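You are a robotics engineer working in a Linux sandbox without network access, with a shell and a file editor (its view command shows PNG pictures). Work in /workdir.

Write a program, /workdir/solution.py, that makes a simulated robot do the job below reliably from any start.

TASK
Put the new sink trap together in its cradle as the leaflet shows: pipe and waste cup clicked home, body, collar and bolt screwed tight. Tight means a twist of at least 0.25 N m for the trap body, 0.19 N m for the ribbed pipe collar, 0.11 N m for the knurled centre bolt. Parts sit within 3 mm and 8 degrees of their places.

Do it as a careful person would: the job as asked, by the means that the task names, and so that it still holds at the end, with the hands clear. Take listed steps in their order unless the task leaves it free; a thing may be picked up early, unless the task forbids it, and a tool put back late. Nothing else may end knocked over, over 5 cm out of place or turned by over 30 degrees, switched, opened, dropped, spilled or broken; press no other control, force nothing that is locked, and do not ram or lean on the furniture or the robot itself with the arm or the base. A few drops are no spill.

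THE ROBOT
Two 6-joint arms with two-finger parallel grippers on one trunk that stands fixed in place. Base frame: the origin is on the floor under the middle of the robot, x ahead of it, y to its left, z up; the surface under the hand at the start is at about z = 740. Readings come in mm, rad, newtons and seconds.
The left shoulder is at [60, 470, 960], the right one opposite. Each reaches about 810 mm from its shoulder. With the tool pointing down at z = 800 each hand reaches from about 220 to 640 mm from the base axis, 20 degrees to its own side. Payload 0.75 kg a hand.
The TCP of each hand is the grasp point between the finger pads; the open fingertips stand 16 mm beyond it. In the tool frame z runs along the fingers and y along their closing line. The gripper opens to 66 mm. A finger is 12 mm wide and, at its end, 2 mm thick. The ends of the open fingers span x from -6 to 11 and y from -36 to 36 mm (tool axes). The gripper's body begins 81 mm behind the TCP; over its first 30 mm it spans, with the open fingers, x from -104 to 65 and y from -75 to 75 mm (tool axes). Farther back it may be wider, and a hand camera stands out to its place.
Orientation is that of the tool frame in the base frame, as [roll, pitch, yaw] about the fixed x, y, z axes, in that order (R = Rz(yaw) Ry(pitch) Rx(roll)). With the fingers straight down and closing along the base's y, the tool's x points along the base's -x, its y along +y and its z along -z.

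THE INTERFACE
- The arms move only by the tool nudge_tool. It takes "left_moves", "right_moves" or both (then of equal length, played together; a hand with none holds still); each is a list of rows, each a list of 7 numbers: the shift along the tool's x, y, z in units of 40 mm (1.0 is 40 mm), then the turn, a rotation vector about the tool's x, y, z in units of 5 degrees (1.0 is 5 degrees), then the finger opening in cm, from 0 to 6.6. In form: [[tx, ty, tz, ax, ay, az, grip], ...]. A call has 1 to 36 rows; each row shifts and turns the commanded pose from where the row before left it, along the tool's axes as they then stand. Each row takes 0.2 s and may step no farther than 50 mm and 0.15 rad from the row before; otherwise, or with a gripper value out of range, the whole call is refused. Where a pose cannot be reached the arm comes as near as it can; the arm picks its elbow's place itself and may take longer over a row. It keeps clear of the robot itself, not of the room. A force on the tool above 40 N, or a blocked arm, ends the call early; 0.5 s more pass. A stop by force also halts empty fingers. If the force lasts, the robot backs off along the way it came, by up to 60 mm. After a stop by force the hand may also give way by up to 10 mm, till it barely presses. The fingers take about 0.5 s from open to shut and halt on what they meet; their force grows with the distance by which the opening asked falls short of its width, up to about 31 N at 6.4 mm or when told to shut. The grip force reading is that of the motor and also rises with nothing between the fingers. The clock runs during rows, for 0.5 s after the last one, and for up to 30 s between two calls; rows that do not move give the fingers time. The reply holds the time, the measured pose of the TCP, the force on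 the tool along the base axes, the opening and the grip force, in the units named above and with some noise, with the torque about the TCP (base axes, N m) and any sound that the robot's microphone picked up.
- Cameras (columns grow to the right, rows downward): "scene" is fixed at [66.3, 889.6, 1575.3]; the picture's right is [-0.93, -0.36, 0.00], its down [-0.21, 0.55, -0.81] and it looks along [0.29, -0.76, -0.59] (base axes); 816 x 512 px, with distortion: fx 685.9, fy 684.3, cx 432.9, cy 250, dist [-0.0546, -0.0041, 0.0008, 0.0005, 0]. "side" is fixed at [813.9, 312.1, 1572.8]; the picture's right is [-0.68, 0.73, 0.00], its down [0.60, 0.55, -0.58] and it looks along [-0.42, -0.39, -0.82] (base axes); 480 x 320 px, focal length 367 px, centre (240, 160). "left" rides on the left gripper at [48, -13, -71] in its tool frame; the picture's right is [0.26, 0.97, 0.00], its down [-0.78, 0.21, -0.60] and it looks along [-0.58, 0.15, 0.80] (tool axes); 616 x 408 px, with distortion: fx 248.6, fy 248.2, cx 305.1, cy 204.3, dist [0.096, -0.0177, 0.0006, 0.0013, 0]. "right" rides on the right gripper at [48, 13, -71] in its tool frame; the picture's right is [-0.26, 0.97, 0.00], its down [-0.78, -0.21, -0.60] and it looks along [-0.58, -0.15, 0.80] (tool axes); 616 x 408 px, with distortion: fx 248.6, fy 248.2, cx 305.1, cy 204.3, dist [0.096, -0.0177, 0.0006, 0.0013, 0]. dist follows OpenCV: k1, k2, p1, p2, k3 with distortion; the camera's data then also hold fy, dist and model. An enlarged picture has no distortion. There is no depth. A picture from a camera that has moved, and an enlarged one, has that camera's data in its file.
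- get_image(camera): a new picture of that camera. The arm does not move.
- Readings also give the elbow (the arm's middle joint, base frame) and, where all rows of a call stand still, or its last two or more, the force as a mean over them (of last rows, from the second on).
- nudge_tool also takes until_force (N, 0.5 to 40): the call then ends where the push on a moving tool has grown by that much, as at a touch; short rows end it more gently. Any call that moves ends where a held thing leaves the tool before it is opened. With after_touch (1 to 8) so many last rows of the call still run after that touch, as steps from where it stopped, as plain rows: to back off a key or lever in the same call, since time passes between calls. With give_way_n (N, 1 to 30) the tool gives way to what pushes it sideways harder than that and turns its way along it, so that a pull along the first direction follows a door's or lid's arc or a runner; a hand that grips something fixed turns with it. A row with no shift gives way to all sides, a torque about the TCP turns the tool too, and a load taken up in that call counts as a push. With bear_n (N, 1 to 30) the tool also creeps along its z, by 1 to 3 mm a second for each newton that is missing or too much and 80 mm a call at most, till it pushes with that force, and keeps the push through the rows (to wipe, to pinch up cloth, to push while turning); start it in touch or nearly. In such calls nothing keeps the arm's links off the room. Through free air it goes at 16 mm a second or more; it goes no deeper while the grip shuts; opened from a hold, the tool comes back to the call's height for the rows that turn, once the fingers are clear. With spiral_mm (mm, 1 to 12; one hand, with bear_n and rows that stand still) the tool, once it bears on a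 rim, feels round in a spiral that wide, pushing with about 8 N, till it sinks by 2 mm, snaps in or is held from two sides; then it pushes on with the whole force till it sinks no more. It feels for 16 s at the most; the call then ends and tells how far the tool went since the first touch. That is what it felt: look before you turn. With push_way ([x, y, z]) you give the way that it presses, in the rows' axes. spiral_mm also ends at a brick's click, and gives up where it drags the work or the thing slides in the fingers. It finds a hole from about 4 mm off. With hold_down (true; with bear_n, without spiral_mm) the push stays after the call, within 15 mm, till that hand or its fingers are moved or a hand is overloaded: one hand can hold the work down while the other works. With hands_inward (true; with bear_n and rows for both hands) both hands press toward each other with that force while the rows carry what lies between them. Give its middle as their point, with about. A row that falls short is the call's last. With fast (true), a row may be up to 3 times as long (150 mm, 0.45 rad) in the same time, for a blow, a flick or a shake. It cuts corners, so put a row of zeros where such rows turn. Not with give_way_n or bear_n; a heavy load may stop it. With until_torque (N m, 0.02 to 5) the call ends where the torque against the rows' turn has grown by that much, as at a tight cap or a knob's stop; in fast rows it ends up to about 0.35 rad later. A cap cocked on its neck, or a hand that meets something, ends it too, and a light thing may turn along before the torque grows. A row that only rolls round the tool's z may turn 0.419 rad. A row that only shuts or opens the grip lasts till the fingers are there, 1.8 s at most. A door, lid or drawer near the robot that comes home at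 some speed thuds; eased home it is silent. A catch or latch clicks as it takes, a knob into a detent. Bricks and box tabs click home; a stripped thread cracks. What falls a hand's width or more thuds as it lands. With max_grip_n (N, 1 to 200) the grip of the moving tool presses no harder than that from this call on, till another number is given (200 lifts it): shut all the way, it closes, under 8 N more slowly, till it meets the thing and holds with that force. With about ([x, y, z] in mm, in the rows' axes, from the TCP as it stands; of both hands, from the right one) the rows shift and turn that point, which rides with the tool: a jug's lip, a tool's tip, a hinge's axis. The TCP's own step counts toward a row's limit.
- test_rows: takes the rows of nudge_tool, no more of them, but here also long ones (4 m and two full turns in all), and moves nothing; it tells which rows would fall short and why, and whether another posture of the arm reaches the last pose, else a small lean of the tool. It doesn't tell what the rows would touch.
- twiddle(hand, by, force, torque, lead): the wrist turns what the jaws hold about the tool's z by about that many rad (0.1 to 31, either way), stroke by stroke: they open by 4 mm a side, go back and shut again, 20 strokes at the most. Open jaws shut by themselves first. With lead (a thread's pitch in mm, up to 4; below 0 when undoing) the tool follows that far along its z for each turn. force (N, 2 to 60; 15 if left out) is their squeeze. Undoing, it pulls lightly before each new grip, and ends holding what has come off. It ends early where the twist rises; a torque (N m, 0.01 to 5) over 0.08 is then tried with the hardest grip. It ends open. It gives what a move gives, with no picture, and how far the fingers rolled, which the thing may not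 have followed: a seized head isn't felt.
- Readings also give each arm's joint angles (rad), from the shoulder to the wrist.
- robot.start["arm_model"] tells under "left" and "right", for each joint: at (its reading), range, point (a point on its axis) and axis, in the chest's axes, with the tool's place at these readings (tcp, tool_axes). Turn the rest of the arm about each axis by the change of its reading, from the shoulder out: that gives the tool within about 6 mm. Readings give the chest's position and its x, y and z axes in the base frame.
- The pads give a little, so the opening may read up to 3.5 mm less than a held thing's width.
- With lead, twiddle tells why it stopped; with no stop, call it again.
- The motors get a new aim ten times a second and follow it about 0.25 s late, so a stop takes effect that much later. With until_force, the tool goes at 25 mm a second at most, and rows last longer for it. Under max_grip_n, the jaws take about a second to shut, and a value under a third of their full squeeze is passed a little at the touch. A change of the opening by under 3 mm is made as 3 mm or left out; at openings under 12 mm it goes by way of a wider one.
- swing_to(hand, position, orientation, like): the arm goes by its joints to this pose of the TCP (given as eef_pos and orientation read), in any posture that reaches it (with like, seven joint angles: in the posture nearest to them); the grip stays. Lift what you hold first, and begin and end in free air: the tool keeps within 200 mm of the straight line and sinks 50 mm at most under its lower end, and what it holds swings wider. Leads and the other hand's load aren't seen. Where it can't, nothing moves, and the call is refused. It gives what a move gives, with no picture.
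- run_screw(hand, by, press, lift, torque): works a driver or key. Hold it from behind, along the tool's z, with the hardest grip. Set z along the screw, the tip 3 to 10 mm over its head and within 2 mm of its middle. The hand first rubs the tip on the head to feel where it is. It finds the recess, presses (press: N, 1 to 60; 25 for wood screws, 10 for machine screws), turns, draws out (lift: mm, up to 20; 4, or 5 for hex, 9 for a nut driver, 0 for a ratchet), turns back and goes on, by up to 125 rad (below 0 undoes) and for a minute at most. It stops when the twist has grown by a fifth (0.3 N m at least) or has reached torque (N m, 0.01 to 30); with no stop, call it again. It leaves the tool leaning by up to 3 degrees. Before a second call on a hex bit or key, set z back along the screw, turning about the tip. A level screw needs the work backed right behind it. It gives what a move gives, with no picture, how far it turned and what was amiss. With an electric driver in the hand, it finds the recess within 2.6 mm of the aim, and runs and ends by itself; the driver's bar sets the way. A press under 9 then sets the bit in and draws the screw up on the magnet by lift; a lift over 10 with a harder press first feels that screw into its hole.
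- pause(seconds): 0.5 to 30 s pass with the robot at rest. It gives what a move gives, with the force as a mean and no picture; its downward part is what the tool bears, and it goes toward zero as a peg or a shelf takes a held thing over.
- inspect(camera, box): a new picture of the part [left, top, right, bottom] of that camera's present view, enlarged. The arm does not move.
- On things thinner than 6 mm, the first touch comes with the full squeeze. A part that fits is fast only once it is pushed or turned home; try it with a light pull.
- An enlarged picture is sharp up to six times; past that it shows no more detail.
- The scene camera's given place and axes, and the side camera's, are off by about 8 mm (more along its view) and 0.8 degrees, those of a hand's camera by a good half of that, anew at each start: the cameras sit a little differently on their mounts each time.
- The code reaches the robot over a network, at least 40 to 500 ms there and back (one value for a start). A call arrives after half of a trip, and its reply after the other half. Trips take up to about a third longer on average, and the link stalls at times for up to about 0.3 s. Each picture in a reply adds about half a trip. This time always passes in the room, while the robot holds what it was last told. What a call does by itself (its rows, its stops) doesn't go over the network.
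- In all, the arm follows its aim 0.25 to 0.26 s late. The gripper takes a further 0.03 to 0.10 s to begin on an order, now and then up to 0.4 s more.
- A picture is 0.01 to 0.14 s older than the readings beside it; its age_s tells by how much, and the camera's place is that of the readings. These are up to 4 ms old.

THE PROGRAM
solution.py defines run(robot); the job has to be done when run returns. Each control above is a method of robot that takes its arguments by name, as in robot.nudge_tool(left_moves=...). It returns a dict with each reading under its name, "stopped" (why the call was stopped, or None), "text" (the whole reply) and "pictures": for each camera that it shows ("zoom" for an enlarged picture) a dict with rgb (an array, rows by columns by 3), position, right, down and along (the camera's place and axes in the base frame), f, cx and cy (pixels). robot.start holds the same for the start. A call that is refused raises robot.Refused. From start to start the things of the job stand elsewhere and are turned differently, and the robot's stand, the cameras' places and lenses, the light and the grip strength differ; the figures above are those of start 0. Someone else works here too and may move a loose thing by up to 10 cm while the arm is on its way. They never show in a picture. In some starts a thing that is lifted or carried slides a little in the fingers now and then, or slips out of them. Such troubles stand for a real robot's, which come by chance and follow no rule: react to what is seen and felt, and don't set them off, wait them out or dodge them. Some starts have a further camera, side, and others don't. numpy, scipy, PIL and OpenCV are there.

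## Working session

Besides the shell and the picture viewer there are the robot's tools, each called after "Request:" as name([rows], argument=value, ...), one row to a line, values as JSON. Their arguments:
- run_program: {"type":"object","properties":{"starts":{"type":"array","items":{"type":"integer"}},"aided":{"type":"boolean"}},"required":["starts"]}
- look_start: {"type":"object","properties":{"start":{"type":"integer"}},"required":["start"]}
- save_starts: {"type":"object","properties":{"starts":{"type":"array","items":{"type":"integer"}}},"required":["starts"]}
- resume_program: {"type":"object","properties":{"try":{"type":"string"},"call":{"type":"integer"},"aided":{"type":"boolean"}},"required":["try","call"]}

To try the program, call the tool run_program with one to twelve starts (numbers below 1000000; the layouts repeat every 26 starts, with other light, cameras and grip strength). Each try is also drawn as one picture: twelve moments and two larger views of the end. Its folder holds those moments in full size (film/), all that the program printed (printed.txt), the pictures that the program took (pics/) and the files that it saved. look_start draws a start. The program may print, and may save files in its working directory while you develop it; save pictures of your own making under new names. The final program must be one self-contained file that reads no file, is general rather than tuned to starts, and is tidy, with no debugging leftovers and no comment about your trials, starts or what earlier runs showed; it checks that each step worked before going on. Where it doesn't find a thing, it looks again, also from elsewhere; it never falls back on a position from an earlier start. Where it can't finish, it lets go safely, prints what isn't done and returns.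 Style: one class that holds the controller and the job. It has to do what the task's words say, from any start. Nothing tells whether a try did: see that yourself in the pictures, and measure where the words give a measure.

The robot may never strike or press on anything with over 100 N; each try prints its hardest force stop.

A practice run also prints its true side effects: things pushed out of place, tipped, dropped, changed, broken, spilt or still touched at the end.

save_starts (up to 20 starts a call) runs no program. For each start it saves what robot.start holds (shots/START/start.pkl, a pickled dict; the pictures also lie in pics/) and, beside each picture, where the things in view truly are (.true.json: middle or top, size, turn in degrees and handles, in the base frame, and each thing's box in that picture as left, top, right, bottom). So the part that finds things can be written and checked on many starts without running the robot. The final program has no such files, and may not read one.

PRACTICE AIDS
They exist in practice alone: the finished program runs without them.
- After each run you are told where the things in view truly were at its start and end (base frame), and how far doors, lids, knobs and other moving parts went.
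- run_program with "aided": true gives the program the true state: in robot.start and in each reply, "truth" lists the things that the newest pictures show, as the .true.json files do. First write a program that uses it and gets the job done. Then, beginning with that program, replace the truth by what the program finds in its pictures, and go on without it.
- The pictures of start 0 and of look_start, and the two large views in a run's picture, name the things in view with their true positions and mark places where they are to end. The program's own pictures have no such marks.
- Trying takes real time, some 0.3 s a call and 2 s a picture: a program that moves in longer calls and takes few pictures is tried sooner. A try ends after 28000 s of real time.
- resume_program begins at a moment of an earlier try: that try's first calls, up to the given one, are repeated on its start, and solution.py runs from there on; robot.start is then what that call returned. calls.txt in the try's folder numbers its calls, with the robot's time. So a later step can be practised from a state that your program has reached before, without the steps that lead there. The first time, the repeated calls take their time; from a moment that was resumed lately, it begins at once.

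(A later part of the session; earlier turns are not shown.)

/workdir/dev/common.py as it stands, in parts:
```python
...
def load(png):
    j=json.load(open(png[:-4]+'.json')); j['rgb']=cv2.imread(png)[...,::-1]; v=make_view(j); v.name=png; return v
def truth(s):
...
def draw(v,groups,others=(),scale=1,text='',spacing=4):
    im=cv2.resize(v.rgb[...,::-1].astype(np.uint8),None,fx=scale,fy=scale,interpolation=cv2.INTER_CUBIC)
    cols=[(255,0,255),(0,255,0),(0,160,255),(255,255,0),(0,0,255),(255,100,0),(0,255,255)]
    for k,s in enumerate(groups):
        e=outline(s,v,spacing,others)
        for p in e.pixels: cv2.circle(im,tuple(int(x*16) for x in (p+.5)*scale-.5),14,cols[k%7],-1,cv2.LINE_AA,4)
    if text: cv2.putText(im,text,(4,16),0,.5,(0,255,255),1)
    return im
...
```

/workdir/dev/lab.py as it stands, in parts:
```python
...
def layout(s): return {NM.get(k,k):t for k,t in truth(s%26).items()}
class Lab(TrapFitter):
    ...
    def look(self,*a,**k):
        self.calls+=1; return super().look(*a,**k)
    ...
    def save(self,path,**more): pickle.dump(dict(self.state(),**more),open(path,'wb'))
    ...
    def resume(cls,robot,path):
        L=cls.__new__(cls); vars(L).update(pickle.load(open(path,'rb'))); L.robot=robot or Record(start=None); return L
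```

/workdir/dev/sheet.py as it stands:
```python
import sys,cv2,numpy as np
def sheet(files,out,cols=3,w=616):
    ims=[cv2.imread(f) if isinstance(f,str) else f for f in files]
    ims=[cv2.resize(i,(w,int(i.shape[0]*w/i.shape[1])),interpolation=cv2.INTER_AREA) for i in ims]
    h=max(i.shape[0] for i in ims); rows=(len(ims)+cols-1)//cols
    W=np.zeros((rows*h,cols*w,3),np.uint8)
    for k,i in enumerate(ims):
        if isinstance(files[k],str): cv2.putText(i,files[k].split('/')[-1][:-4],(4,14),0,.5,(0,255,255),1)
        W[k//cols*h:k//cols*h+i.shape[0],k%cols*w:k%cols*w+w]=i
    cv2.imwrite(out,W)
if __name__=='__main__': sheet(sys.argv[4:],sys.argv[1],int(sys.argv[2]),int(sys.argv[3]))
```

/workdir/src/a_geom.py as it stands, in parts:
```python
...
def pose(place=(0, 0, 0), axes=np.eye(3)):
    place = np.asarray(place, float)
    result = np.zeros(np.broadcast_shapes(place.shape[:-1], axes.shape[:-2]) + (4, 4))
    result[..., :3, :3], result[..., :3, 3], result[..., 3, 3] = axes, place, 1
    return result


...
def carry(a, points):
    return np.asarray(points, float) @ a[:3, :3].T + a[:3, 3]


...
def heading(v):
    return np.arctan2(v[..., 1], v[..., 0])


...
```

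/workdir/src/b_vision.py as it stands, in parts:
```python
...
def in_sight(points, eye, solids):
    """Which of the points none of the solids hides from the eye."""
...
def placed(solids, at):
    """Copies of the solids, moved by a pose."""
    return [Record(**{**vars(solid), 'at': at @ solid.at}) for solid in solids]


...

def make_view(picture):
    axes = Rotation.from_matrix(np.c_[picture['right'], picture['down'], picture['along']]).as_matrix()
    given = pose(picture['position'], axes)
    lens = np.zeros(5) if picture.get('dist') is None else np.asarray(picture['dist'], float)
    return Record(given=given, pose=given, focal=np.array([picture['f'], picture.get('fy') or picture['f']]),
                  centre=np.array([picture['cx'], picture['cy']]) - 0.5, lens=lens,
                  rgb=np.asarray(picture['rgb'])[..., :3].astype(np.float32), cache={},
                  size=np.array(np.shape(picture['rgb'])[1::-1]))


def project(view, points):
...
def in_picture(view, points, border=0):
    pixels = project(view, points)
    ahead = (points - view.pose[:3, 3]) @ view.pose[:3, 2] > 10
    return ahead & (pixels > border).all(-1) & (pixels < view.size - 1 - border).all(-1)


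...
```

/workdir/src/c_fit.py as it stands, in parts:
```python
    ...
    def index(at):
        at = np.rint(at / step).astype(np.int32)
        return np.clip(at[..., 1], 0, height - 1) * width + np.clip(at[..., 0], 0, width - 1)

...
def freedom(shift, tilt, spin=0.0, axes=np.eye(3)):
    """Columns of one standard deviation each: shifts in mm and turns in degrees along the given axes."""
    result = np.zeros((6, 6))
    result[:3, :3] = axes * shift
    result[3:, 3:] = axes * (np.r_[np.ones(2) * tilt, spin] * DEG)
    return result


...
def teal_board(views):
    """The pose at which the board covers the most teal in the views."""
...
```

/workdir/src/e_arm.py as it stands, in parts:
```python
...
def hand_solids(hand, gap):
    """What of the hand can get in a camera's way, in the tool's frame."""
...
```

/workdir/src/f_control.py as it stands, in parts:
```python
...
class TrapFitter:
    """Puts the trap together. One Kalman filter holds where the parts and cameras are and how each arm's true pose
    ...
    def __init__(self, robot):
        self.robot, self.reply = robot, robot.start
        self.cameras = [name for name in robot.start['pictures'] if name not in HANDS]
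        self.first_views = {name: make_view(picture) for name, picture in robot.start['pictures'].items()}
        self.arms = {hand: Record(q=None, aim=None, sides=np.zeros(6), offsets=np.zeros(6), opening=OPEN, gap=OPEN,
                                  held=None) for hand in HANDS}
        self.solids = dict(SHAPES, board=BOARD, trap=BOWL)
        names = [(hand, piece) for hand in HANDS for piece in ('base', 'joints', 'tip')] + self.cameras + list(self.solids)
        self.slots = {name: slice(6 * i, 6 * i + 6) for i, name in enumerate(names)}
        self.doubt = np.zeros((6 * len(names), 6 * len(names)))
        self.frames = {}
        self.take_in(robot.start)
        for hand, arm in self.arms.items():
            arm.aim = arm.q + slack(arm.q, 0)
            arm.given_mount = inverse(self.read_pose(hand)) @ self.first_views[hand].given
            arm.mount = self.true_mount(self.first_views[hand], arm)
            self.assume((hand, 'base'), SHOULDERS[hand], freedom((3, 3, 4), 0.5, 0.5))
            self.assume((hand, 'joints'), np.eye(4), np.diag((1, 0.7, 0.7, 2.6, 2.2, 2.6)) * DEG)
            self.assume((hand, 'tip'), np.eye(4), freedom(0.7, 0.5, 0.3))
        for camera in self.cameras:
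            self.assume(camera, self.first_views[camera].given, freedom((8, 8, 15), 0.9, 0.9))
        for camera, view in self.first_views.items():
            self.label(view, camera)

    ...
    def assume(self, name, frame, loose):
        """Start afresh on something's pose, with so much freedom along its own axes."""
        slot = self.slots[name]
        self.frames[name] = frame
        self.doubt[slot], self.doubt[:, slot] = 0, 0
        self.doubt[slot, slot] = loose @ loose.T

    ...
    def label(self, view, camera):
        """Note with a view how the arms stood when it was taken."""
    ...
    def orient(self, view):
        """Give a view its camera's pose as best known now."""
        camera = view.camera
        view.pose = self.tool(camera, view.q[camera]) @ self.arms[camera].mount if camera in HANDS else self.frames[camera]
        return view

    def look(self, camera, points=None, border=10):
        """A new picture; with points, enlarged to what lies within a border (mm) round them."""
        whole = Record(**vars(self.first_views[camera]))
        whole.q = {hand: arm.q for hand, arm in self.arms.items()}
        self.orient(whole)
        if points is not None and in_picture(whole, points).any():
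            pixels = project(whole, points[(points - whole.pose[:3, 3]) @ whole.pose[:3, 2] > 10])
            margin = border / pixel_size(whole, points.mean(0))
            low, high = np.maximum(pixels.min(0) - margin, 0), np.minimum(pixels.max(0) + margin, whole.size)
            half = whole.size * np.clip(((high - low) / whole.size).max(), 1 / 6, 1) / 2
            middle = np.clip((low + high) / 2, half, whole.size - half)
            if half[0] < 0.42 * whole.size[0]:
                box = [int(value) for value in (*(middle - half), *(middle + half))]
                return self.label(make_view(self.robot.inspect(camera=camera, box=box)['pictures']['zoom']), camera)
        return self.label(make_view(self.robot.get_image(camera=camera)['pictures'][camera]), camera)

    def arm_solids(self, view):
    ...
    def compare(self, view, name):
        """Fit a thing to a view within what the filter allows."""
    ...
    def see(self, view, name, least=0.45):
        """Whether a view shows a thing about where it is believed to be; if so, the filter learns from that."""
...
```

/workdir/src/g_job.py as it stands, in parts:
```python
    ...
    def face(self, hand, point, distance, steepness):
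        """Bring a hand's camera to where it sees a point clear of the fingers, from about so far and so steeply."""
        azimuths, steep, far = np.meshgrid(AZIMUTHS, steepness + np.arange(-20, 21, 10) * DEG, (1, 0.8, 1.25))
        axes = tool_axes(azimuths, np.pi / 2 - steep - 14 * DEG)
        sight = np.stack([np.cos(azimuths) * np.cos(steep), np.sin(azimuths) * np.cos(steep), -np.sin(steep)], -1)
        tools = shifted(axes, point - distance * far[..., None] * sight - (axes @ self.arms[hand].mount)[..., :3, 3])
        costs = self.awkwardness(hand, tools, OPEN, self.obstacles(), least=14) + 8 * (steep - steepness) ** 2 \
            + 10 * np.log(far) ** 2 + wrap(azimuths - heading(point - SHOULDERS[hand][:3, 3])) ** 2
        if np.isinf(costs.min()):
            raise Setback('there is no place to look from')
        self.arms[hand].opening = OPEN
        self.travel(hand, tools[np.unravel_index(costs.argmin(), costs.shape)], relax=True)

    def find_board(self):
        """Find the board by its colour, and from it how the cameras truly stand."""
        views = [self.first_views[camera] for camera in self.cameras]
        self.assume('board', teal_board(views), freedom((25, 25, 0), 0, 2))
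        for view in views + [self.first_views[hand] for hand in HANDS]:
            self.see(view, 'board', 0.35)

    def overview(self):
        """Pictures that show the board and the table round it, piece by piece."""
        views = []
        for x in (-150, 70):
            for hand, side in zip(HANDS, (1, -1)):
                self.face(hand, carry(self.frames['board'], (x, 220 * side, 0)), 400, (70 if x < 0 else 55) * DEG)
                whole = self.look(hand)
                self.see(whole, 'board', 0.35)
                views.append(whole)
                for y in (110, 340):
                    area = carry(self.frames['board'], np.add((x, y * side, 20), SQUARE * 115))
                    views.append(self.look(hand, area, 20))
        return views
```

```bash
cd /workdir; python - <<'E'
import re
p='src/b_vision.py'; s=open(p).read()
s=s.replace('''def make_view(picture):
    axes =''','''def white_balance(picture):
    """Gains that make the pale things in a picture neutral."""
    rgb = np.asarray(picture['rgb'])[..., :3].reshape(-1, 3)
    darkest = rgb.min(1)
    return (200 / np.maximum(np.median(rgb[darkest >= np.percentile(darkest, 80)], 0), 60)).astype(np.float32)


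def make_view(picture, gains):
    axes =''').replace("rgb=np.asarray(picture['rgb'])[..., :3].astype(np.float32), cache={},","rgb=np.asarray(picture['rgb'])[..., :3] * gains, cache={},")
open(p,'w').write(s)
p='src/f_control.py'; s=open(p).read()
s=s.replace('''        self.first_views = {name: make_view(picture) for name, picture in robot.start['pictures'].items()}
''','''        self.gains = {name: white_balance(picture) for name, picture in robot.start['pictures'].items()}
        self.first_views = {name: make_view(picture, self.gains[name]) for name, picture in robot.start['pictures'].items()}
''')
s=s.replace('''        if points is not None and in_picture(whole, points).any():''','''        box = None
        if points is not None and in_picture(whole, points).any():''')
s=s.replace('''                return self.label(make_view(self.robot.inspect(camera=camera, box=box)['pictures']['zoom']), camera)
        return self.label(make_view(self.robot.get_image(camera=camera)['pictures'][camera]), camera)
''','''        reply = self.robot.inspect(camera=camera, box=box) if box else self.robot.get_image(camera=camera)
        return self.label(make_view(reply['pictures']['zoom' if box else camera], self.gains[camera]), camera)
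''')
open(p,'w').write(s)
p='dev/common.py'; s=open(p).read()
s=s.replace("v=make_view(j)","v=make_view(j,np.ones(3,np.float32))").replace("v.rgb[...,::-1].astype(np.uint8)","v.rgb[...,::-1].clip(0,255).astype(np.uint8)")
open(p,'w').write(s)
E
cat > /tmp/t.py <<'E'
import sys; sys.path.insert(0,'/workdir/dev')
from lab import *
ims=[]
for s in range(26):
    st=pickle.load(open(f'/workdir/shots/{s}/start.pkl','rb'))
    L=TrapFitter(Record(start=st)); t=layout(s); c=np.array(t['board']['centre'])+(45,0,-5)
    out=[]
    L.assume('board',teal_board([L.first_views[c_] for c_ in L.cameras]),freedom((25,25,0),0,2))
    out.append((L.frames['board'][:2,3]-c[:2]).round(0))
    for cam in L.cameras+list(HANDS):
        v=L.first_views[cam]; f=L.compare(v,'board'); ok=L.see(v,'board',.35); out.append('%s %.2f%s'%(cam[:2],f.score,'' if ok else '!'))
    print(s,*out,(L.frames['board'][:2,3]-c[:2]).round(0),'%.1f'%(heading(L.frames['board'][:3,0])/DEG),{k:g.round(2) for k,g in L.gains.items()})
    if s in(7,17,18,19,25,3):
        for cam in ('scene','left','right'): ims.append(draw(L.orient(L.first_views[cam]),[placed(BOARD,L.frames['board'])],text=str(s)))
sheet(ims,'/tmp/s.jpg',3,520)
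E
python /tmp/t.py
```

```text
0 [ -5. -10.] sc 0.81 si 0.83 le 0.80 ri 0.65 [-4.  2.] -0.0 {'scene': array([0.93, 0.94, 0.93], dtype=float32), 'right': array([1.01, 0.99, 0.99], dtype=float32), 'left': array([0.96, 0.97, 1.  ], dtype=float32), 'side': array([0.92, 0.95, 0.97], dtype=float32)}
1 [-5.  5.] sc 0.77 si 0.72 le 0.82 ri 0.70 [-3. -2.] 0.0 {'scene': array([0.87, 0.89, 0.93], dtype=float32), 'right': array([0.85, 0.85, 0.89], dtype=float32), 'left': array([0.79, 0.8 , 0.83], dtype=float32), 'side': array([0.83, 0.87, 0.9 ], dtype=float32)}
2 [10.  0.] sc 0.85 si 0.72 le 0.79 ri 0.80 [2. 3.] 0.3 {'scene': array([0.86, 0.84, 0.83], dtype=float32), 'right': array([0.96, 0.97, 1.  ], dtype=float32), 'left': array([0.9 , 0.93, 0.95], dtype=float32), 'side': array([0.93, 0.97, 1.  ], dtype=float32)}
3 [ 5. 20.] sc 0.79 si 0.77 le 0.83 ri 0.74 [-1. -5.] 0.1 {'scene': array([1.  , 1.01, 1.06], dtype=float32), 'right': array([1.04, 1.05, 1.12], dtype=float32), 'left': array([0.96, 0.97, 1.01], dtype=float32), 'side': array([0.93, 1.03, 1.12], dtype=float32)}
4 [ 5. -5.] sc 0.73 si 0.83 le 0.64 ri 0.73 [ 0. -3.] 0.0 {'scene': array([1.03, 1.04, 1.08], dtype=float32), 'right': array([1.12, 1.18, 1.22], dtype=float32), 'left': array([1.  , 1.  , 1.03], dtype=float32), 'side': array([0.93, 0.96, 0.99], dtype=float32)}
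5 [10. -5.] sc 0.74 si 0.68 le 0.76 ri 0.49 [-2.  2.] -0.0 {'scene': array([0.84, 0.85, 0.9 ], dtype=float32), 'right': array([0.95, 0.99, 1.07], dtype=float32), 'left': array([0.99, 1.  , 1.04], dtype=float32), 'side': array([1.1 , 1.11, 1.18], dtype=float32)}
6 [5. 0.] sc 0.79 si 0.80 le 0.78 ri 0.75 [-7. -6.] -0.3 {'scene': array([0.85, 0.83, 0.85], dtype=float32), 'right': array([0.9 , 0.93, 0.98], dtype=float32), 'left': array([0.86, 0.85, 0.87], dtype=float32), 'side': array([0.84, 0.88, 0.91], dtype=float32)}
7 [ 15. -10.] sc 0.79 si 0.85 le 0.57 ri 0.71 [ 0. -4.] -0.0 {'scene': array([0.99, 1.03, 1.08], dtype=float32), 'right': array([0.9 , 0.99, 1.07], dtype=float32), 'left': array([0.9 , 0.92, 0.97], dtype=float32), 'side': array([0.92, 0.97, 1.03], dtype=float32)}
8 [-10.   0.] sc 0.67 si 0.63 le 0.54 ri 0.52 [-5.  5.] 0.1 {'scene': array([1.02, 1.02, 1.04], dtype=float32), 'right': array([1.02, 1.  , 1.03], dtype=float32), 'left': array([0.89, 0.93, 0.99], dtype=float32), 'side': array([0.87, 0.9 , 0.93], dtype=float32)}
9 [ 25. -15.] sc 0.78 si 0.79 le 0.48 ri 0.80 [ 3. -5.] -0.2 {'scene': array([0.94, 0.95, 0.99], dtype=float32), 'right': array([0.97, 0.95, 0.99], dtype=float32), 'left': array([0.81, 0.82, 0.85], dtype=float32), 'side': array([0.96, 0.96, 0.98], dtype=float32)}
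10 [-10.   5.] sc 0.85 si 0.77 le 0.84 ri 0.77 [-1. -5.] 0.2 {'scene': array([1.12, 1.16, 1.23], dtype=float32), 'right': array([0.97, 0.96, 0.98], dtype=float32), 'left': array([0.96, 0.96, 0.99], dtype=float32), 'side': array([0.93, 0.95, 1.  ], dtype=float32)}
11 [ 0. -5.] sc 0.73 si 0.73 le 0.75 ri 0.35! [-5.  3.] -0.4 {'scene': array([0.8 , 0.82, 0.86], dtype=float32), 'right': array([0.89, 0.88, 0.91], dtype=float32), 'left': array([1.02, 1.02, 1.06], dtype=float32), 'side': array([0.9 , 0.92, 0.96], dtype=float32)}
12 [-5.  0.] sc 0.75 si 0.68 le 0.66 ri 0.47 [-6.  2.] 0.2 {'scene': array([0.87, 0.91, 0.97], dtype=float32), 'right': array([0.94, 0.94, 0.95], dtype=float32), 'left': array([0.94, 0.96, 0.97], dtype=float32), 'side': array([0.79, 0.81, 0.83], dtype=float32)}
13 [-10.   5.] sc 0.77 si 0.78 le 0.69 ri 0.78 [-5.  4.] 0.4 {'scene': array([0.85, 0.87, 0.88], dtype=float32), 'right': array([0.93, 0.9 , 0.92], dtype=float32), 'left': array([0.88, 0.88, 0.91], dtype=float32), 'side': array([0.91, 0.92, 0.93], dtype=float32)}
14 [ 20. -10.] sc 0.84 si 0.89 le 0.48 ri 0.68 [ 2. -2.] 0.5 {'scene': array([0.86, 0.85, 0.87], dtype=float32), 'right': array([1.08, 1.06, 1.08], dtype=float32), 'left': array([0.78, 0.81, 0.88], dtype=float32), 'side': array([0.87, 0.85, 0.87], dtype=float32)}
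15 [ 0. -5.] sc 0.67 si 0.76 le 0.77 ri 0.73 [-1.  3.] -0.4 {'scene': array([0.93, 0.94, 0.95], dtype=float32), 'right': array([0.86, 0.86, 0.86], dtype=float32), 'left': array([1.01, 0.99, 0.97], dtype=float32), 'side': array([1.16, 1.08, 1.02], dtype=float32)}
16 [ 5. -5.] sc 0.82 si 0.66 le 0.78 ri 0.61 [-7. -6.] -0.7 {'scene': array([1.17, 1.15, 1.18], dtype=float32), 'right': array([0.98, 0.99, 1.08], dtype=float32), 'left': array([0.8 , 0.8 , 0.83], dtype=float32), 'side': array([0.86, 0.86, 0.88], dtype=float32)}
17 [ 5. -5.] sc 0.73 si 0.68 le 0.67 ri 0.53 [-2.  0.] -0.1 {'scene': array([0.9 , 0.99, 1.08], dtype=float32), 'right': array([1.05, 1.06, 1.09], dtype=float32), 'left': array([0.99, 0.99, 1.03], dtype=float32), 'side': array([0.79, 0.82, 0.87], dtype=float32)}
18 [10.  0.] sc 0.61 si 0.64 le 0.74 ri 0.56 [-6. -1.] -0.8 {'scene': array([1.02, 1.06, 1.12], dtype=float32), 'right': array([0.96, 0.99, 1.05], dtype=float32), 'left': array([0.91, 0.95, 1.01], dtype=float32), 'side': array([0.79, 0.83, 0.9 ], dtype=float32)}
19 [-5.  0.] sc 0.53 si 0.63 le 0.57 ri 0.32! [-10.  -2.] 0.3 {'scene': array([1.07, 1.14, 1.27], dtype=float32), 'right': array([0.95, 0.98, 1.04], dtype=float32), 'left': array([0.8 , 0.86, 0.94], dtype=float32), 'side': array([0.82, 0.9 , 0.97], dtype=float32)}
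20 [ 5. 10.] sc 0.79 si 0.79 le 0.68 ri 0.82 [ 1. -4.] -0.2 {'scene': array([0.96, 1.01, 1.01], dtype=float32), 'right': array([0.94, 0.95, 0.95], dtype=float32), 'left': array([0.94, 0.95, 0.97], dtype=float32), 'side': array([0.83, 0.8 , 0.79], dtype=float32)}
21 [0. 0.] sc 0.70 si 0.81 le 0.63 ri 0.75 [-5.  2.] 0.2 {'scene': array([0.86, 0.88, 0.9 ], dtype=float32), 'right': array([0.89, 0.91, 0.94], dtype=float32), 'left': array([0.8 , 0.84, 0.89], dtype=float32), 'side': array([0.92, 0.91, 0.95], dtype=float32)}
22 [-15.   5.] sc 0.72 si 0.78 le 0.56 ri 0.72 [-11.   8.] 0.2 {'scene': array([0.96, 0.98, 0.99], dtype=float32), 'right': array([0.83, 0.81, 0.83], dtype=float32), 'left': array([0.82, 0.82, 0.84], dtype=float32), 'side': array([0.99, 0.99, 1.01], dtype=float32)}
23 [-5.  5.] sc 0.81 si 0.92 le 0.78 ri 0.81 [-0.  3.] 0.0 {'scene': array([0.88, 0.86, 0.9 ], dtype=float32), 'right': array([0.98, 0.97, 1.02], dtype=float32), 'left': array([0.89, 0.92, 0.99], dtype=float32), 'side': array([0.97, 0.92, 0.93], dtype=float32)}
24 [ -5. -10.] sc 0.82 si 0.75 le 0.59 ri 0.61 [-5. -6.] -0.3 {'scene': array([0.98, 0.96, 0.98], dtype=float32), 'right': array([0.85, 0.87, 0.9 ], dtype=float32), 'left': array([0.85, 0.88, 0.9 ], dtype=float32), 'side': array([0.84, 0.88, 0.93], dtype=float32)}
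25 [-10.   0.] sc 0.77 si 0.82 le 0.53 ri 0.60 [-12.   6.] 0.0 {'scene': array([0.84, 0.88, 0.95], dtype=float32), 'right': array([0.94, 1.01, 1.1 ], dtype=float32), 'left': array([0.9 , 0.91, 0.96], dtype=float32), 'side': array([0.88, 0.89, 0.92], dtype=float32)}
```

```bash
cd /workdir; cat > solution.py <<'E'
import sys; sys.path.insert(0,'/workdir/dev')
from lab import *
def run(robot):
    L=Lab(robot); L.pictures=False
    L.find_board()
    views=L.overview()
    for v in views: v.cache={}; v.rgb=v.rgb.astype(np.float16)
    L.save('overview.pkl',views=views)
E
```

```text
(no output)
```

Request:
run_program(starts=[0,6])

```text
start 0: the program ran to its end; ended at 14 s after 16 calls; force stops 0; side effects: none; picture: runs/042_start0/film.png
truly, at the start (base frame, mm): red bowl seal middle [400.0, 135.0, 761.0], turned -90.0 degrees; blue pipe washer middle [535.0, 155.0, 762.0], turned -90.0 degrees; black waste gasket middle [395.0, -180.0, 761.0], turned -90.0 degrees; waste flange middle [432.0, -384.0, 752.0], turned 83.0 degrees; domed stopper middle [621.0, -272.0, 761.0], turned 25.0 degrees; trap body middle [351.0, 257.0, 790.0], turned 91.0 degrees; tail pipe middle [581.0, 76.0, 797.0], turned -137.0 degrees; ribbed pipe collar middle [489.0, -90.0, 761.0], turned -108.0 degrees; waste cup middle [511.0, 87.0, 773.0], turned -76.0 degrees; knurled centre bolt middle [635.0, 23.0, 770.0], turned -77.0 degrees; trap bowl middle [525.0, -5.0, 778.0], turned -90.0 degrees; teal trap board middle [480.0, -5.0, 755.0], turned -90.0 degrees
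truly, at the end (base frame, mm): red bowl seal middle [400.0, 135.0, 761.0], turned -90.0 degrees; blue pipe washer middle [535.0, 155.0, 762.0], turned -90.0 degrees; black waste gasket middle [395.0, -180.0, 761.0], turned -90.0 degrees; waste flange middle [432.0, -384.0, 752.0], turned 83.0 degrees; domed stopper middle [621.0, -272.0, 761.0], turned 25.0 degrees; trap body middle [351.0, 257.0, 790.0], turned 91.0 degrees; tail pipe middle [581.0, 76.0, 797.0], turned -137.0 degrees; ribbed pipe collar middle [489.0, -90.0, 761.0], turned -108.0 degrees; waste cup middle [511.0, 87.0, 773.0], turned -76.0 degrees; knurled centre bolt middle [635.0, 23.0, 770.0], turned -77.0 degrees; trap bowl middle [525.0, -5.0, 778.0], turned -90.0 degrees; teal trap board middle [480.0, -5.0, 755.0], turned -90.0 degrees
   0     0   see board scene 0.81 n334 st1.1 at [512.6 -15.2 750. ] tilt [0. 0.] yaw -1.1 #1
   0     0   see board side 0.83 n294 st4.8 at [512.3  -2.9 750. ] tilt [0. 0.] yaw -0.4 #2
   0     0   see board left 0.80 n224 st2.9 at [518.6  -2.  750. ] tilt [0. 0.] yaw -0.2 #3
   0     0   see board right 0.66 n229 st0.3 at [520.9  -1.9 750. ] tilt [0. 0.] yaw -0.1 #4
   2     4   see board left 0.84 n209 st5.0 at [526.6  -6.2 750. ] tilt [0. 0.] yaw -0.1 #5
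   6     8   see board right 0.62 n241 st0.1 at [527.2  -5.6 750. ] tilt [0. 0.] yaw -0.0 #6
  10    11   see board left 0.86 n85 st3.5 at [529.9  -5.7 750. ] tilt [0. 0.] yaw -0.3 #7
  14    14   see board right 0.68 n95 st0.2 at [529.4  -6.  750. ] tilt [0. 0.] yaw -0.3 #8

start 6: the program ran to its end; ended at 19 s after 16 calls; force stops 0; side effects: none; picture: runs/042_start6/film.png
truly, at the start (base frame, mm): red bowl seal middle [400.0, 35.0, 761.0], turned -90.0 degrees; blue pipe washer middle [535.0, 55.0, 762.0], turned -90.0 degrees; black waste gasket middle [395.0, -280.0, 761.0], turned -90.0 degrees; waste flange middle [457.0, -378.0, 757.0], turned -105.0 degrees; domed stopper middle [613.0, -106.0, 761.0], turned 39.0 degrees; trap body middle [425.0, 311.0, 766.0], turned 47.0 degrees; tail pipe middle [598.0, 119.0, 797.0], turned 172.0 degrees; ribbed pipe collar middle [341.0, -94.0, 761.0], turned 21.0 degrees; waste cup middle [384.0, -208.0, 773.0], turned 91.0 degrees; knurled centre bolt middle [615.0, -240.0, 770.0], turned 1.0 degrees; teal trap board middle [480.0, -105.0, 755.0], turned -90.0 degrees; trap bowl middle [525.0, -105.0, 778.0], turned -90.0 degrees
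truly, at the end (base frame, mm): red bowl seal middle [400.0, 35.0, 761.0], turned -90.0 degrees; blue pipe washer middle [535.0, 55.0, 762.0], turned -90.0 degrees; black waste gasket middle [395.0, -280.0, 761.0], turned -90.0 degrees; waste flange middle [457.0, -378.0, 757.0], turned -105.0 degrees; domed stopper middle [613.0, -106.0, 761.0], turned 39.0 degrees; trap body middle [425.0, 311.0, 766.0], turned 47.0 degrees; tail pipe middle [598.0, 119.0, 797.0], turned 172.0 degrees; ribbed pipe collar middle [341.0, -94.0, 761.0], turned 21.0 degrees; waste cup middle [384.0, -208.0, 773.0], turned 91.0 degrees; knurled centre bolt middle [615.0, -240.0, 770.0], turned 1.0 degrees; trap bowl middle [525.0, -105.0, 778.0], turned -90.0 degrees; teal trap board middle [480.0, -105.0, 755.0], turned -90.0 degrees
   0     0   see board scene 0.79 n343 st1.6 at [ 515.1 -110.7  750. ] tilt [0. 0.] yaw -0.1 #1
   0     0   see board side 0.80 n312 st2.6 at [ 510.7 -114.8  750. ] tilt [0. 0.] yaw -0.4 #2
   0     0   see board left 0.78 n218 st1.9 at [ 514.4 -114.5  750. ] tilt [0. 0.] yaw -0.4 #3
   0     0   see board right 0.75 n216 st2.3 at [ 518.4 -110.8  750. ] tilt [0. 0.] yaw -0.3 #4
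   2     5   see board left 0.72 n247 st0.7 at [ 518.8 -111.6  750. ] tilt [0. 0.] yaw -0.3 #5
   6     9   see board right 0.63 n248 st2.0 at [ 520.9 -109.4  750. ] tilt [0. 0.] yaw -0.3 #6
  10    14   see board left 0.67 n92 st0.2 at [ 520.6 -109.3  750. ] tilt [0. 0.] yaw -0.2 #7
  14    18   see board right 0.65 n172 st0.9 at [ 521.9 -109.1  750. ] tilt [0. 0.] yaw -0.1 #8
```

```bash
cd /workdir; python dev/sheet.py /tmp/s.jpg 3 616 runs/042_start0/pics/0{01,02,03,04,05,06,07,08,09,10,11,12,13,14,15,16}*.png 2>/dev/null || (ls runs/042_start0/pics; python dev/sheet.py /tmp/s.jpg 3 616 $(ls runs/042_start0/pics/*.png | grep -v '/000_'))
```

```text
000_left.json
000_left.png
000_right.json
000_right.png
000_scene.json
000_scene.png
000_side.json
000_side.png
002_left.json
002_left.png
003_zoom.json
003_zoom.png
004_zoom.json
004_zoom.png
007_right.json
007_right.png
008_zoom.json
008_zoom.png
009_zoom.json
009_zoom.png
011_left.json
011_left.png
012_zoom.json
012_zoom.png
013_zoom.json
013_zoom.png
016_right.json
016_right.png
017_zoom.json
017_zoom.png
018_zoom.json
018_zoom.png
```

View /tmp/s.jpg

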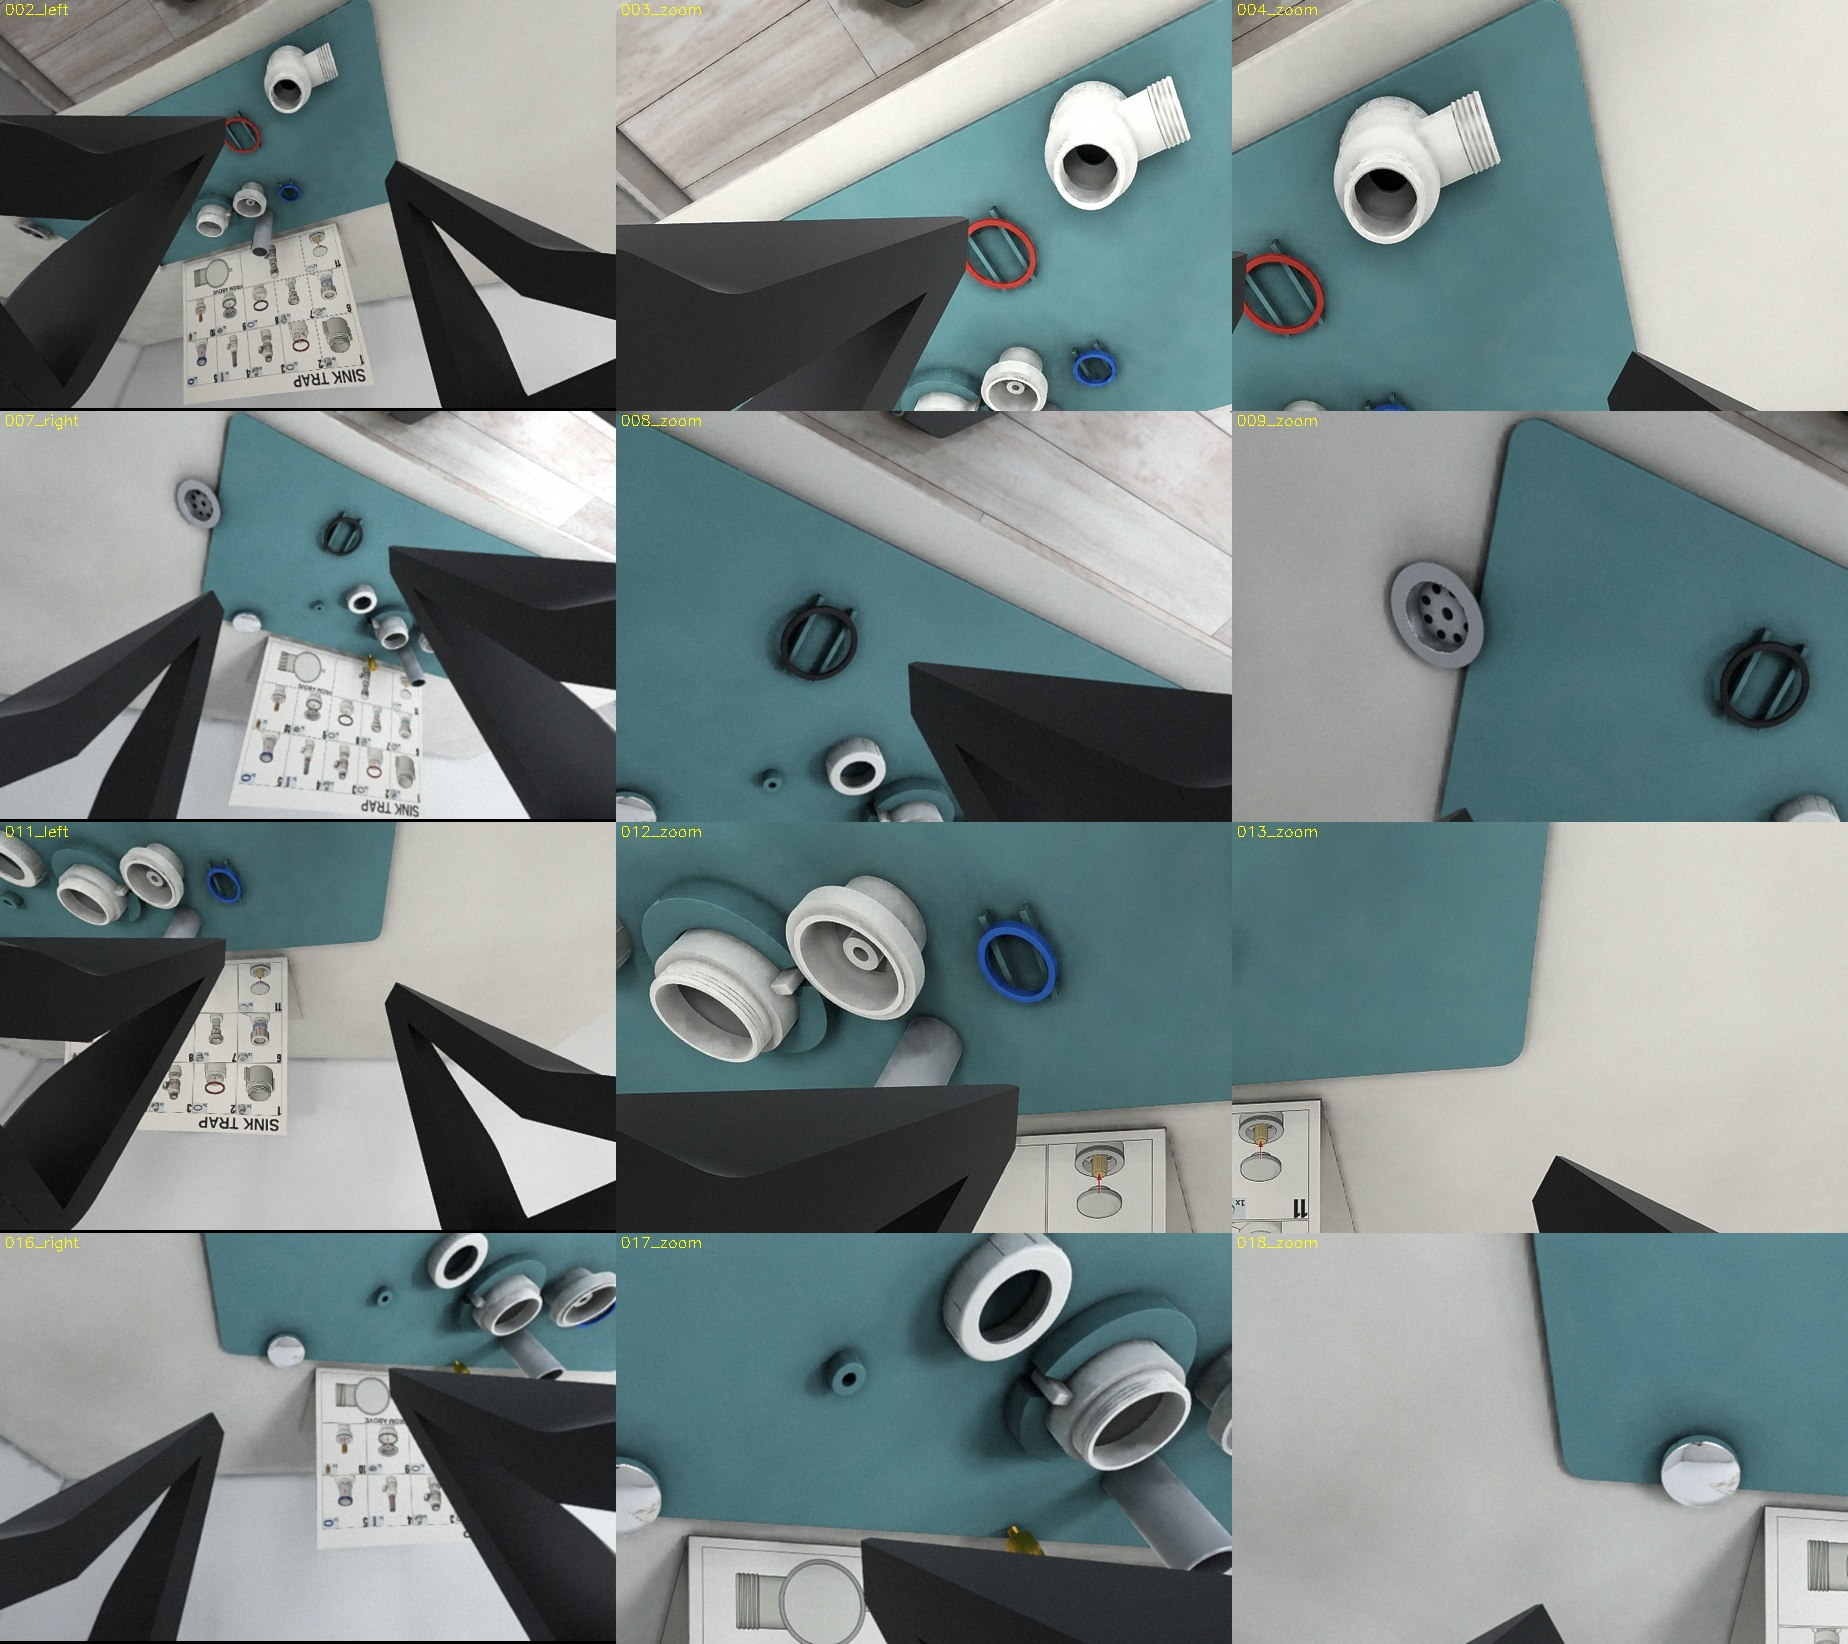

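```bash
cd /workdir/dev; cat > /tmp/t.py <<'E'
import sys; sys.path.insert(0,'/workdir/dev')
from lab import *
L=Lab.resume(None,'/workdir/runs/042_start0/overview.pkl')
ims=[]
for h in HANDS:
  for gap in (66,30,0):
    v=Record(**vars(L.first_views[h])); v.pose=L.arms[h].mount
    u,w=np.meshgrid(np.arange(0,616,2),np.arange(0,408,2))
    cam=np.array([[v.focal[0],0,v.centre[0]],[0,v.focal[1],v.centre[1]],[0,0,1]])
    flat=cv2.undistortPoints(np.c_[u.ravel(),w.ravel()].astype(float)[:,None],cam,v.lens)[:,0]
    P=carry(v.pose,np.c_[flat,np.ones(len(flat))]*400)
    m=in_sight(P,v.pose[:3,3],hand_solids(h,gap)[:2]).reshape(u.shape)
    im=cv2.resize(m.astype(np.uint8)*200,(616,408))[...,None].repeat(3,2)
    if gap==66: im=(im*.4+v.rgb[...,::-1].clip(0,255)*.6).astype(np.uint8)
    for a in (0,6,14,20,27):
        p=project(v,v.pose[:3,3]+400*np.array([-np.sin(a*DEG),0,np.cos(a*DEG)])); cv2.circle(im,tuple(p.astype(int)),4,(0,0,255),-1)
    ims.append(im)
sheet(ims,'/tmp/s.jpg',3,500)
E
python /tmp/t.py
```

```text
(no output)
```

View /tmp/s.jpg

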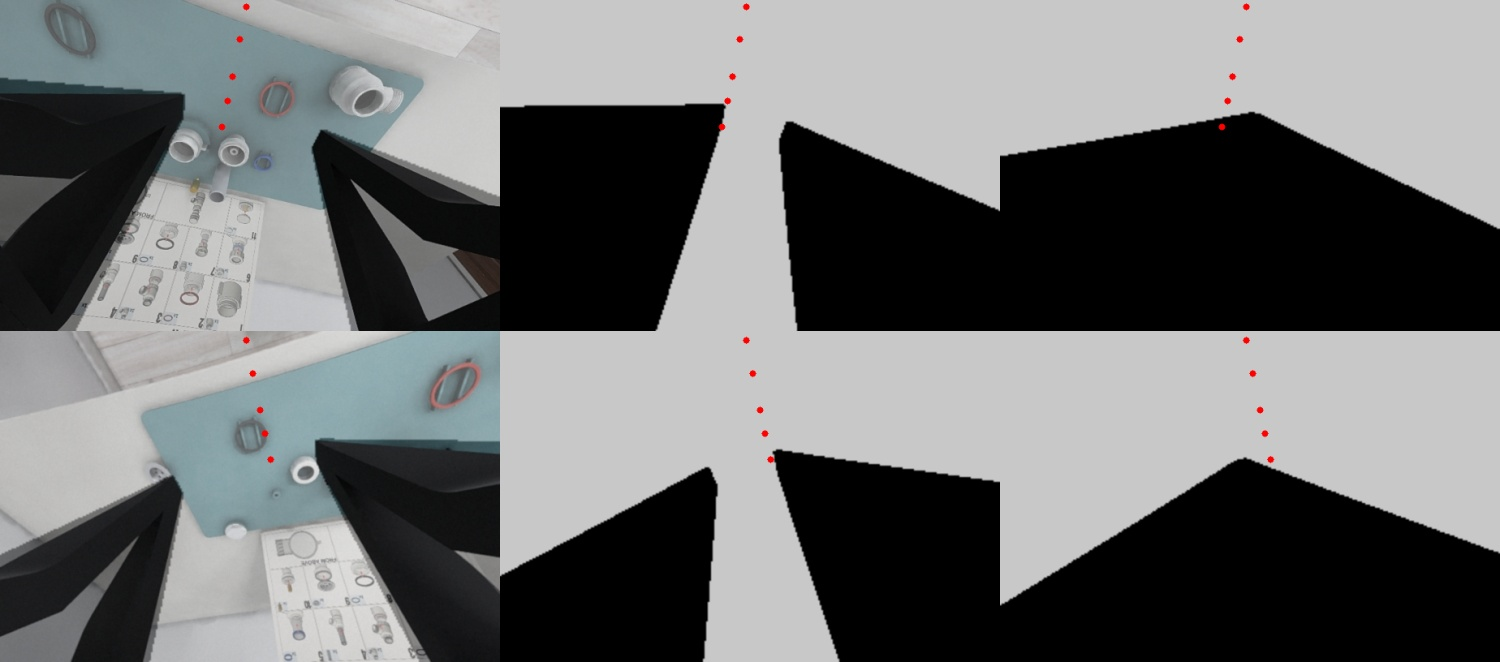

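```bash
cd /workdir; python - <<'E'
p='src/g_job.py'; s=open(p).read()
s=s.replace("steep - 14 * DEG","steep - 9 * DEG")
a=s.index("        views = []\n        for x in")
s=s[:a]+'''        views = []
        for x, steepness in ((-190, 72), (-50, 65), (85, 55)):
            for hand, side in zip(HANDS, (1, -1)):
                self.face(hand, carry(self.frames['board'], (x, 200 * side, 20)), 400, steepness * DEG)
                self.see(self.look(hand), 'board', 0.35)
                for y in (90, 320):
                    views.append(self.look(hand, carry(self.frames['board'], (x, y * side, 20) + SQUARE * (80, 120, 0)), 15))
        return views
'''
open(p,'w').write(s)
E
cat > solution.py <<'E'
import sys; sys.path.insert(0,'/workdir/dev')
from lab import *
def run(robot):
    L=Lab(robot); L.pictures=False; L.log=lambda *a:0
    L.find_board()
    views=L.overview(); del L.log
    for v in views: v.cache={}; v.rgb=v.rgb.astype(np.float16)
    L.save('overview.pkl',views=views)
E
```

```text
(no output)
```

Request:
run_program(starts=[0,6])

```text
start 0: the program ran to its end; ended at 18 s after 24 calls; force stops 0; side effects: none; picture: runs/043_start0/film.png
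truly, at the start (base frame, mm): red bowl seal middle [400.0, 135.0, 761.0], turned -90.0 degrees; blue pipe washer middle [535.0, 155.0, 762.0], turned -90.0 degrees; black waste gasket middle [395.0, -180.0, 761.0], turned -90.0 degrees; waste flange middle [432.0, -384.0, 752.0], turned 83.0 degrees; domed stopper middle [621.0, -272.0, 761.0], turned 25.0 degrees; trap body middle [351.0, 257.0, 790.0], turned 91.0 degrees; tail pipe middle [581.0, 76.0, 797.0], turned -137.0 degrees; ribbed pipe collar middle [489.0, -90.0, 761.0], turned -108.0 degrees; waste cup middle [511.0, 87.0, 773.0], turned -76.0 degrees; knurled centre bolt middle [635.0, 23.0, 770.0], turned -77.0 degrees; trap bowl middle [525.0, -5.0, 778.0], turned -90.0 degrees; teal trap board middle [480.0, -5.0, 755.0], turned -90.0 degrees
truly, at the end (base frame, mm): red bowl seal middle [400.0, 135.0, 761.0], turned -90.0 degrees; blue pipe washer middle [535.0, 155.0, 762.0], turned -90.0 degrees; black waste gasket middle [395.0, -180.0, 761.0], turned -90.0 degrees; waste flange middle [432.0, -384.0, 752.0], turned 83.0 degrees; domed stopper middle [621.0, -272.0, 761.0], turned 25.0 degrees; trap body middle [351.0, 257.0, 790.0], turned 91.0 degrees; tail pipe middle [581.0, 76.0, 797.0], turned -137.0 degrees; ribbed pipe collar middle [489.0, -90.0, 761.0], turned -108.0 degrees; waste cup middle [511.0, 87.0, 773.0], turned -76.0 degrees; knurled centre bolt middle [635.0, 23.0, 770.0], turned -77.0 degrees; trap bowl middle [525.0, -5.0, 778.0], turned -90.0 degrees; teal trap board middle [480.0, -5.0, 755.0], turned -90.0 degrees

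start 6: the program ran to its end; ended at 26 s after 24 calls; force stops 0; side effects: none; picture: runs/043_start6/film.png
truly, at the start (base frame, mm): red bowl seal middle [400.0, 35.0, 761.0], turned -90.0 degrees; blue pipe washer middle [535.0, 55.0, 762.0], turned -90.0 degrees; black waste gasket middle [395.0, -280.0, 761.0], turned -90.0 degrees; waste flange middle [457.0, -378.0, 757.0], turned -105.0 degrees; domed stopper middle [613.0, -106.0, 761.0], turned 39.0 degrees; trap body middle [425.0, 311.0, 766.0], turned 47.0 degrees; tail pipe middle [598.0, 119.0, 797.0], turned 172.0 degrees; ribbed pipe collar middle [341.0, -94.0, 761.0], turned 21.0 degrees; waste cup middle [384.0, -208.0, 773.0], turned 91.0 degrees; knurled centre bolt middle [615.0, -240.0, 770.0], turned 1.0 degrees; teal trap board middle [480.0, -105.0, 755.0], turned -90.0 degrees; trap bowl middle [525.0, -105.0, 778.0], turned -90.0 degrees
truly, at the end (base frame, mm): red bowl seal middle [400.0, 35.0, 761.0], turned -90.0 degrees; blue pipe washer middle [535.0, 55.0, 762.0], turned -90.0 degrees; black waste gasket middle [395.0, -280.0, 761.0], turned -90.0 degrees; waste flange middle [457.0, -378.0, 757.0], turned -105.0 degrees; domed stopper middle [613.0, -106.0, 761.0], turned 39.0 degrees; trap body middle [425.0, 311.0, 766.0], turned 47.0 degrees; tail pipe middle [598.0, 119.0, 797.0], turned 172.0 degrees; ribbed pipe collar middle [341.0, -94.0, 761.0], turned 21.0 degrees; waste cup middle [384.0, -208.0, 773.0], turned 91.0 degrees; knurled centre bolt middle [615.0, -240.0, 770.0], turned 1.0 degrees; trap bowl middle [525.0, -105.0, 778.0], turned -90.0 degrees; teal trap board middle [480.0, -105.0, 755.0], turned -90.0 degrees
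```

```bash
cd /workdir; python dev/sheet.py /tmp/s.jpg 4 460 $(ls runs/043_start6/pics/*zoom.png)
```

```text
(no output)
```

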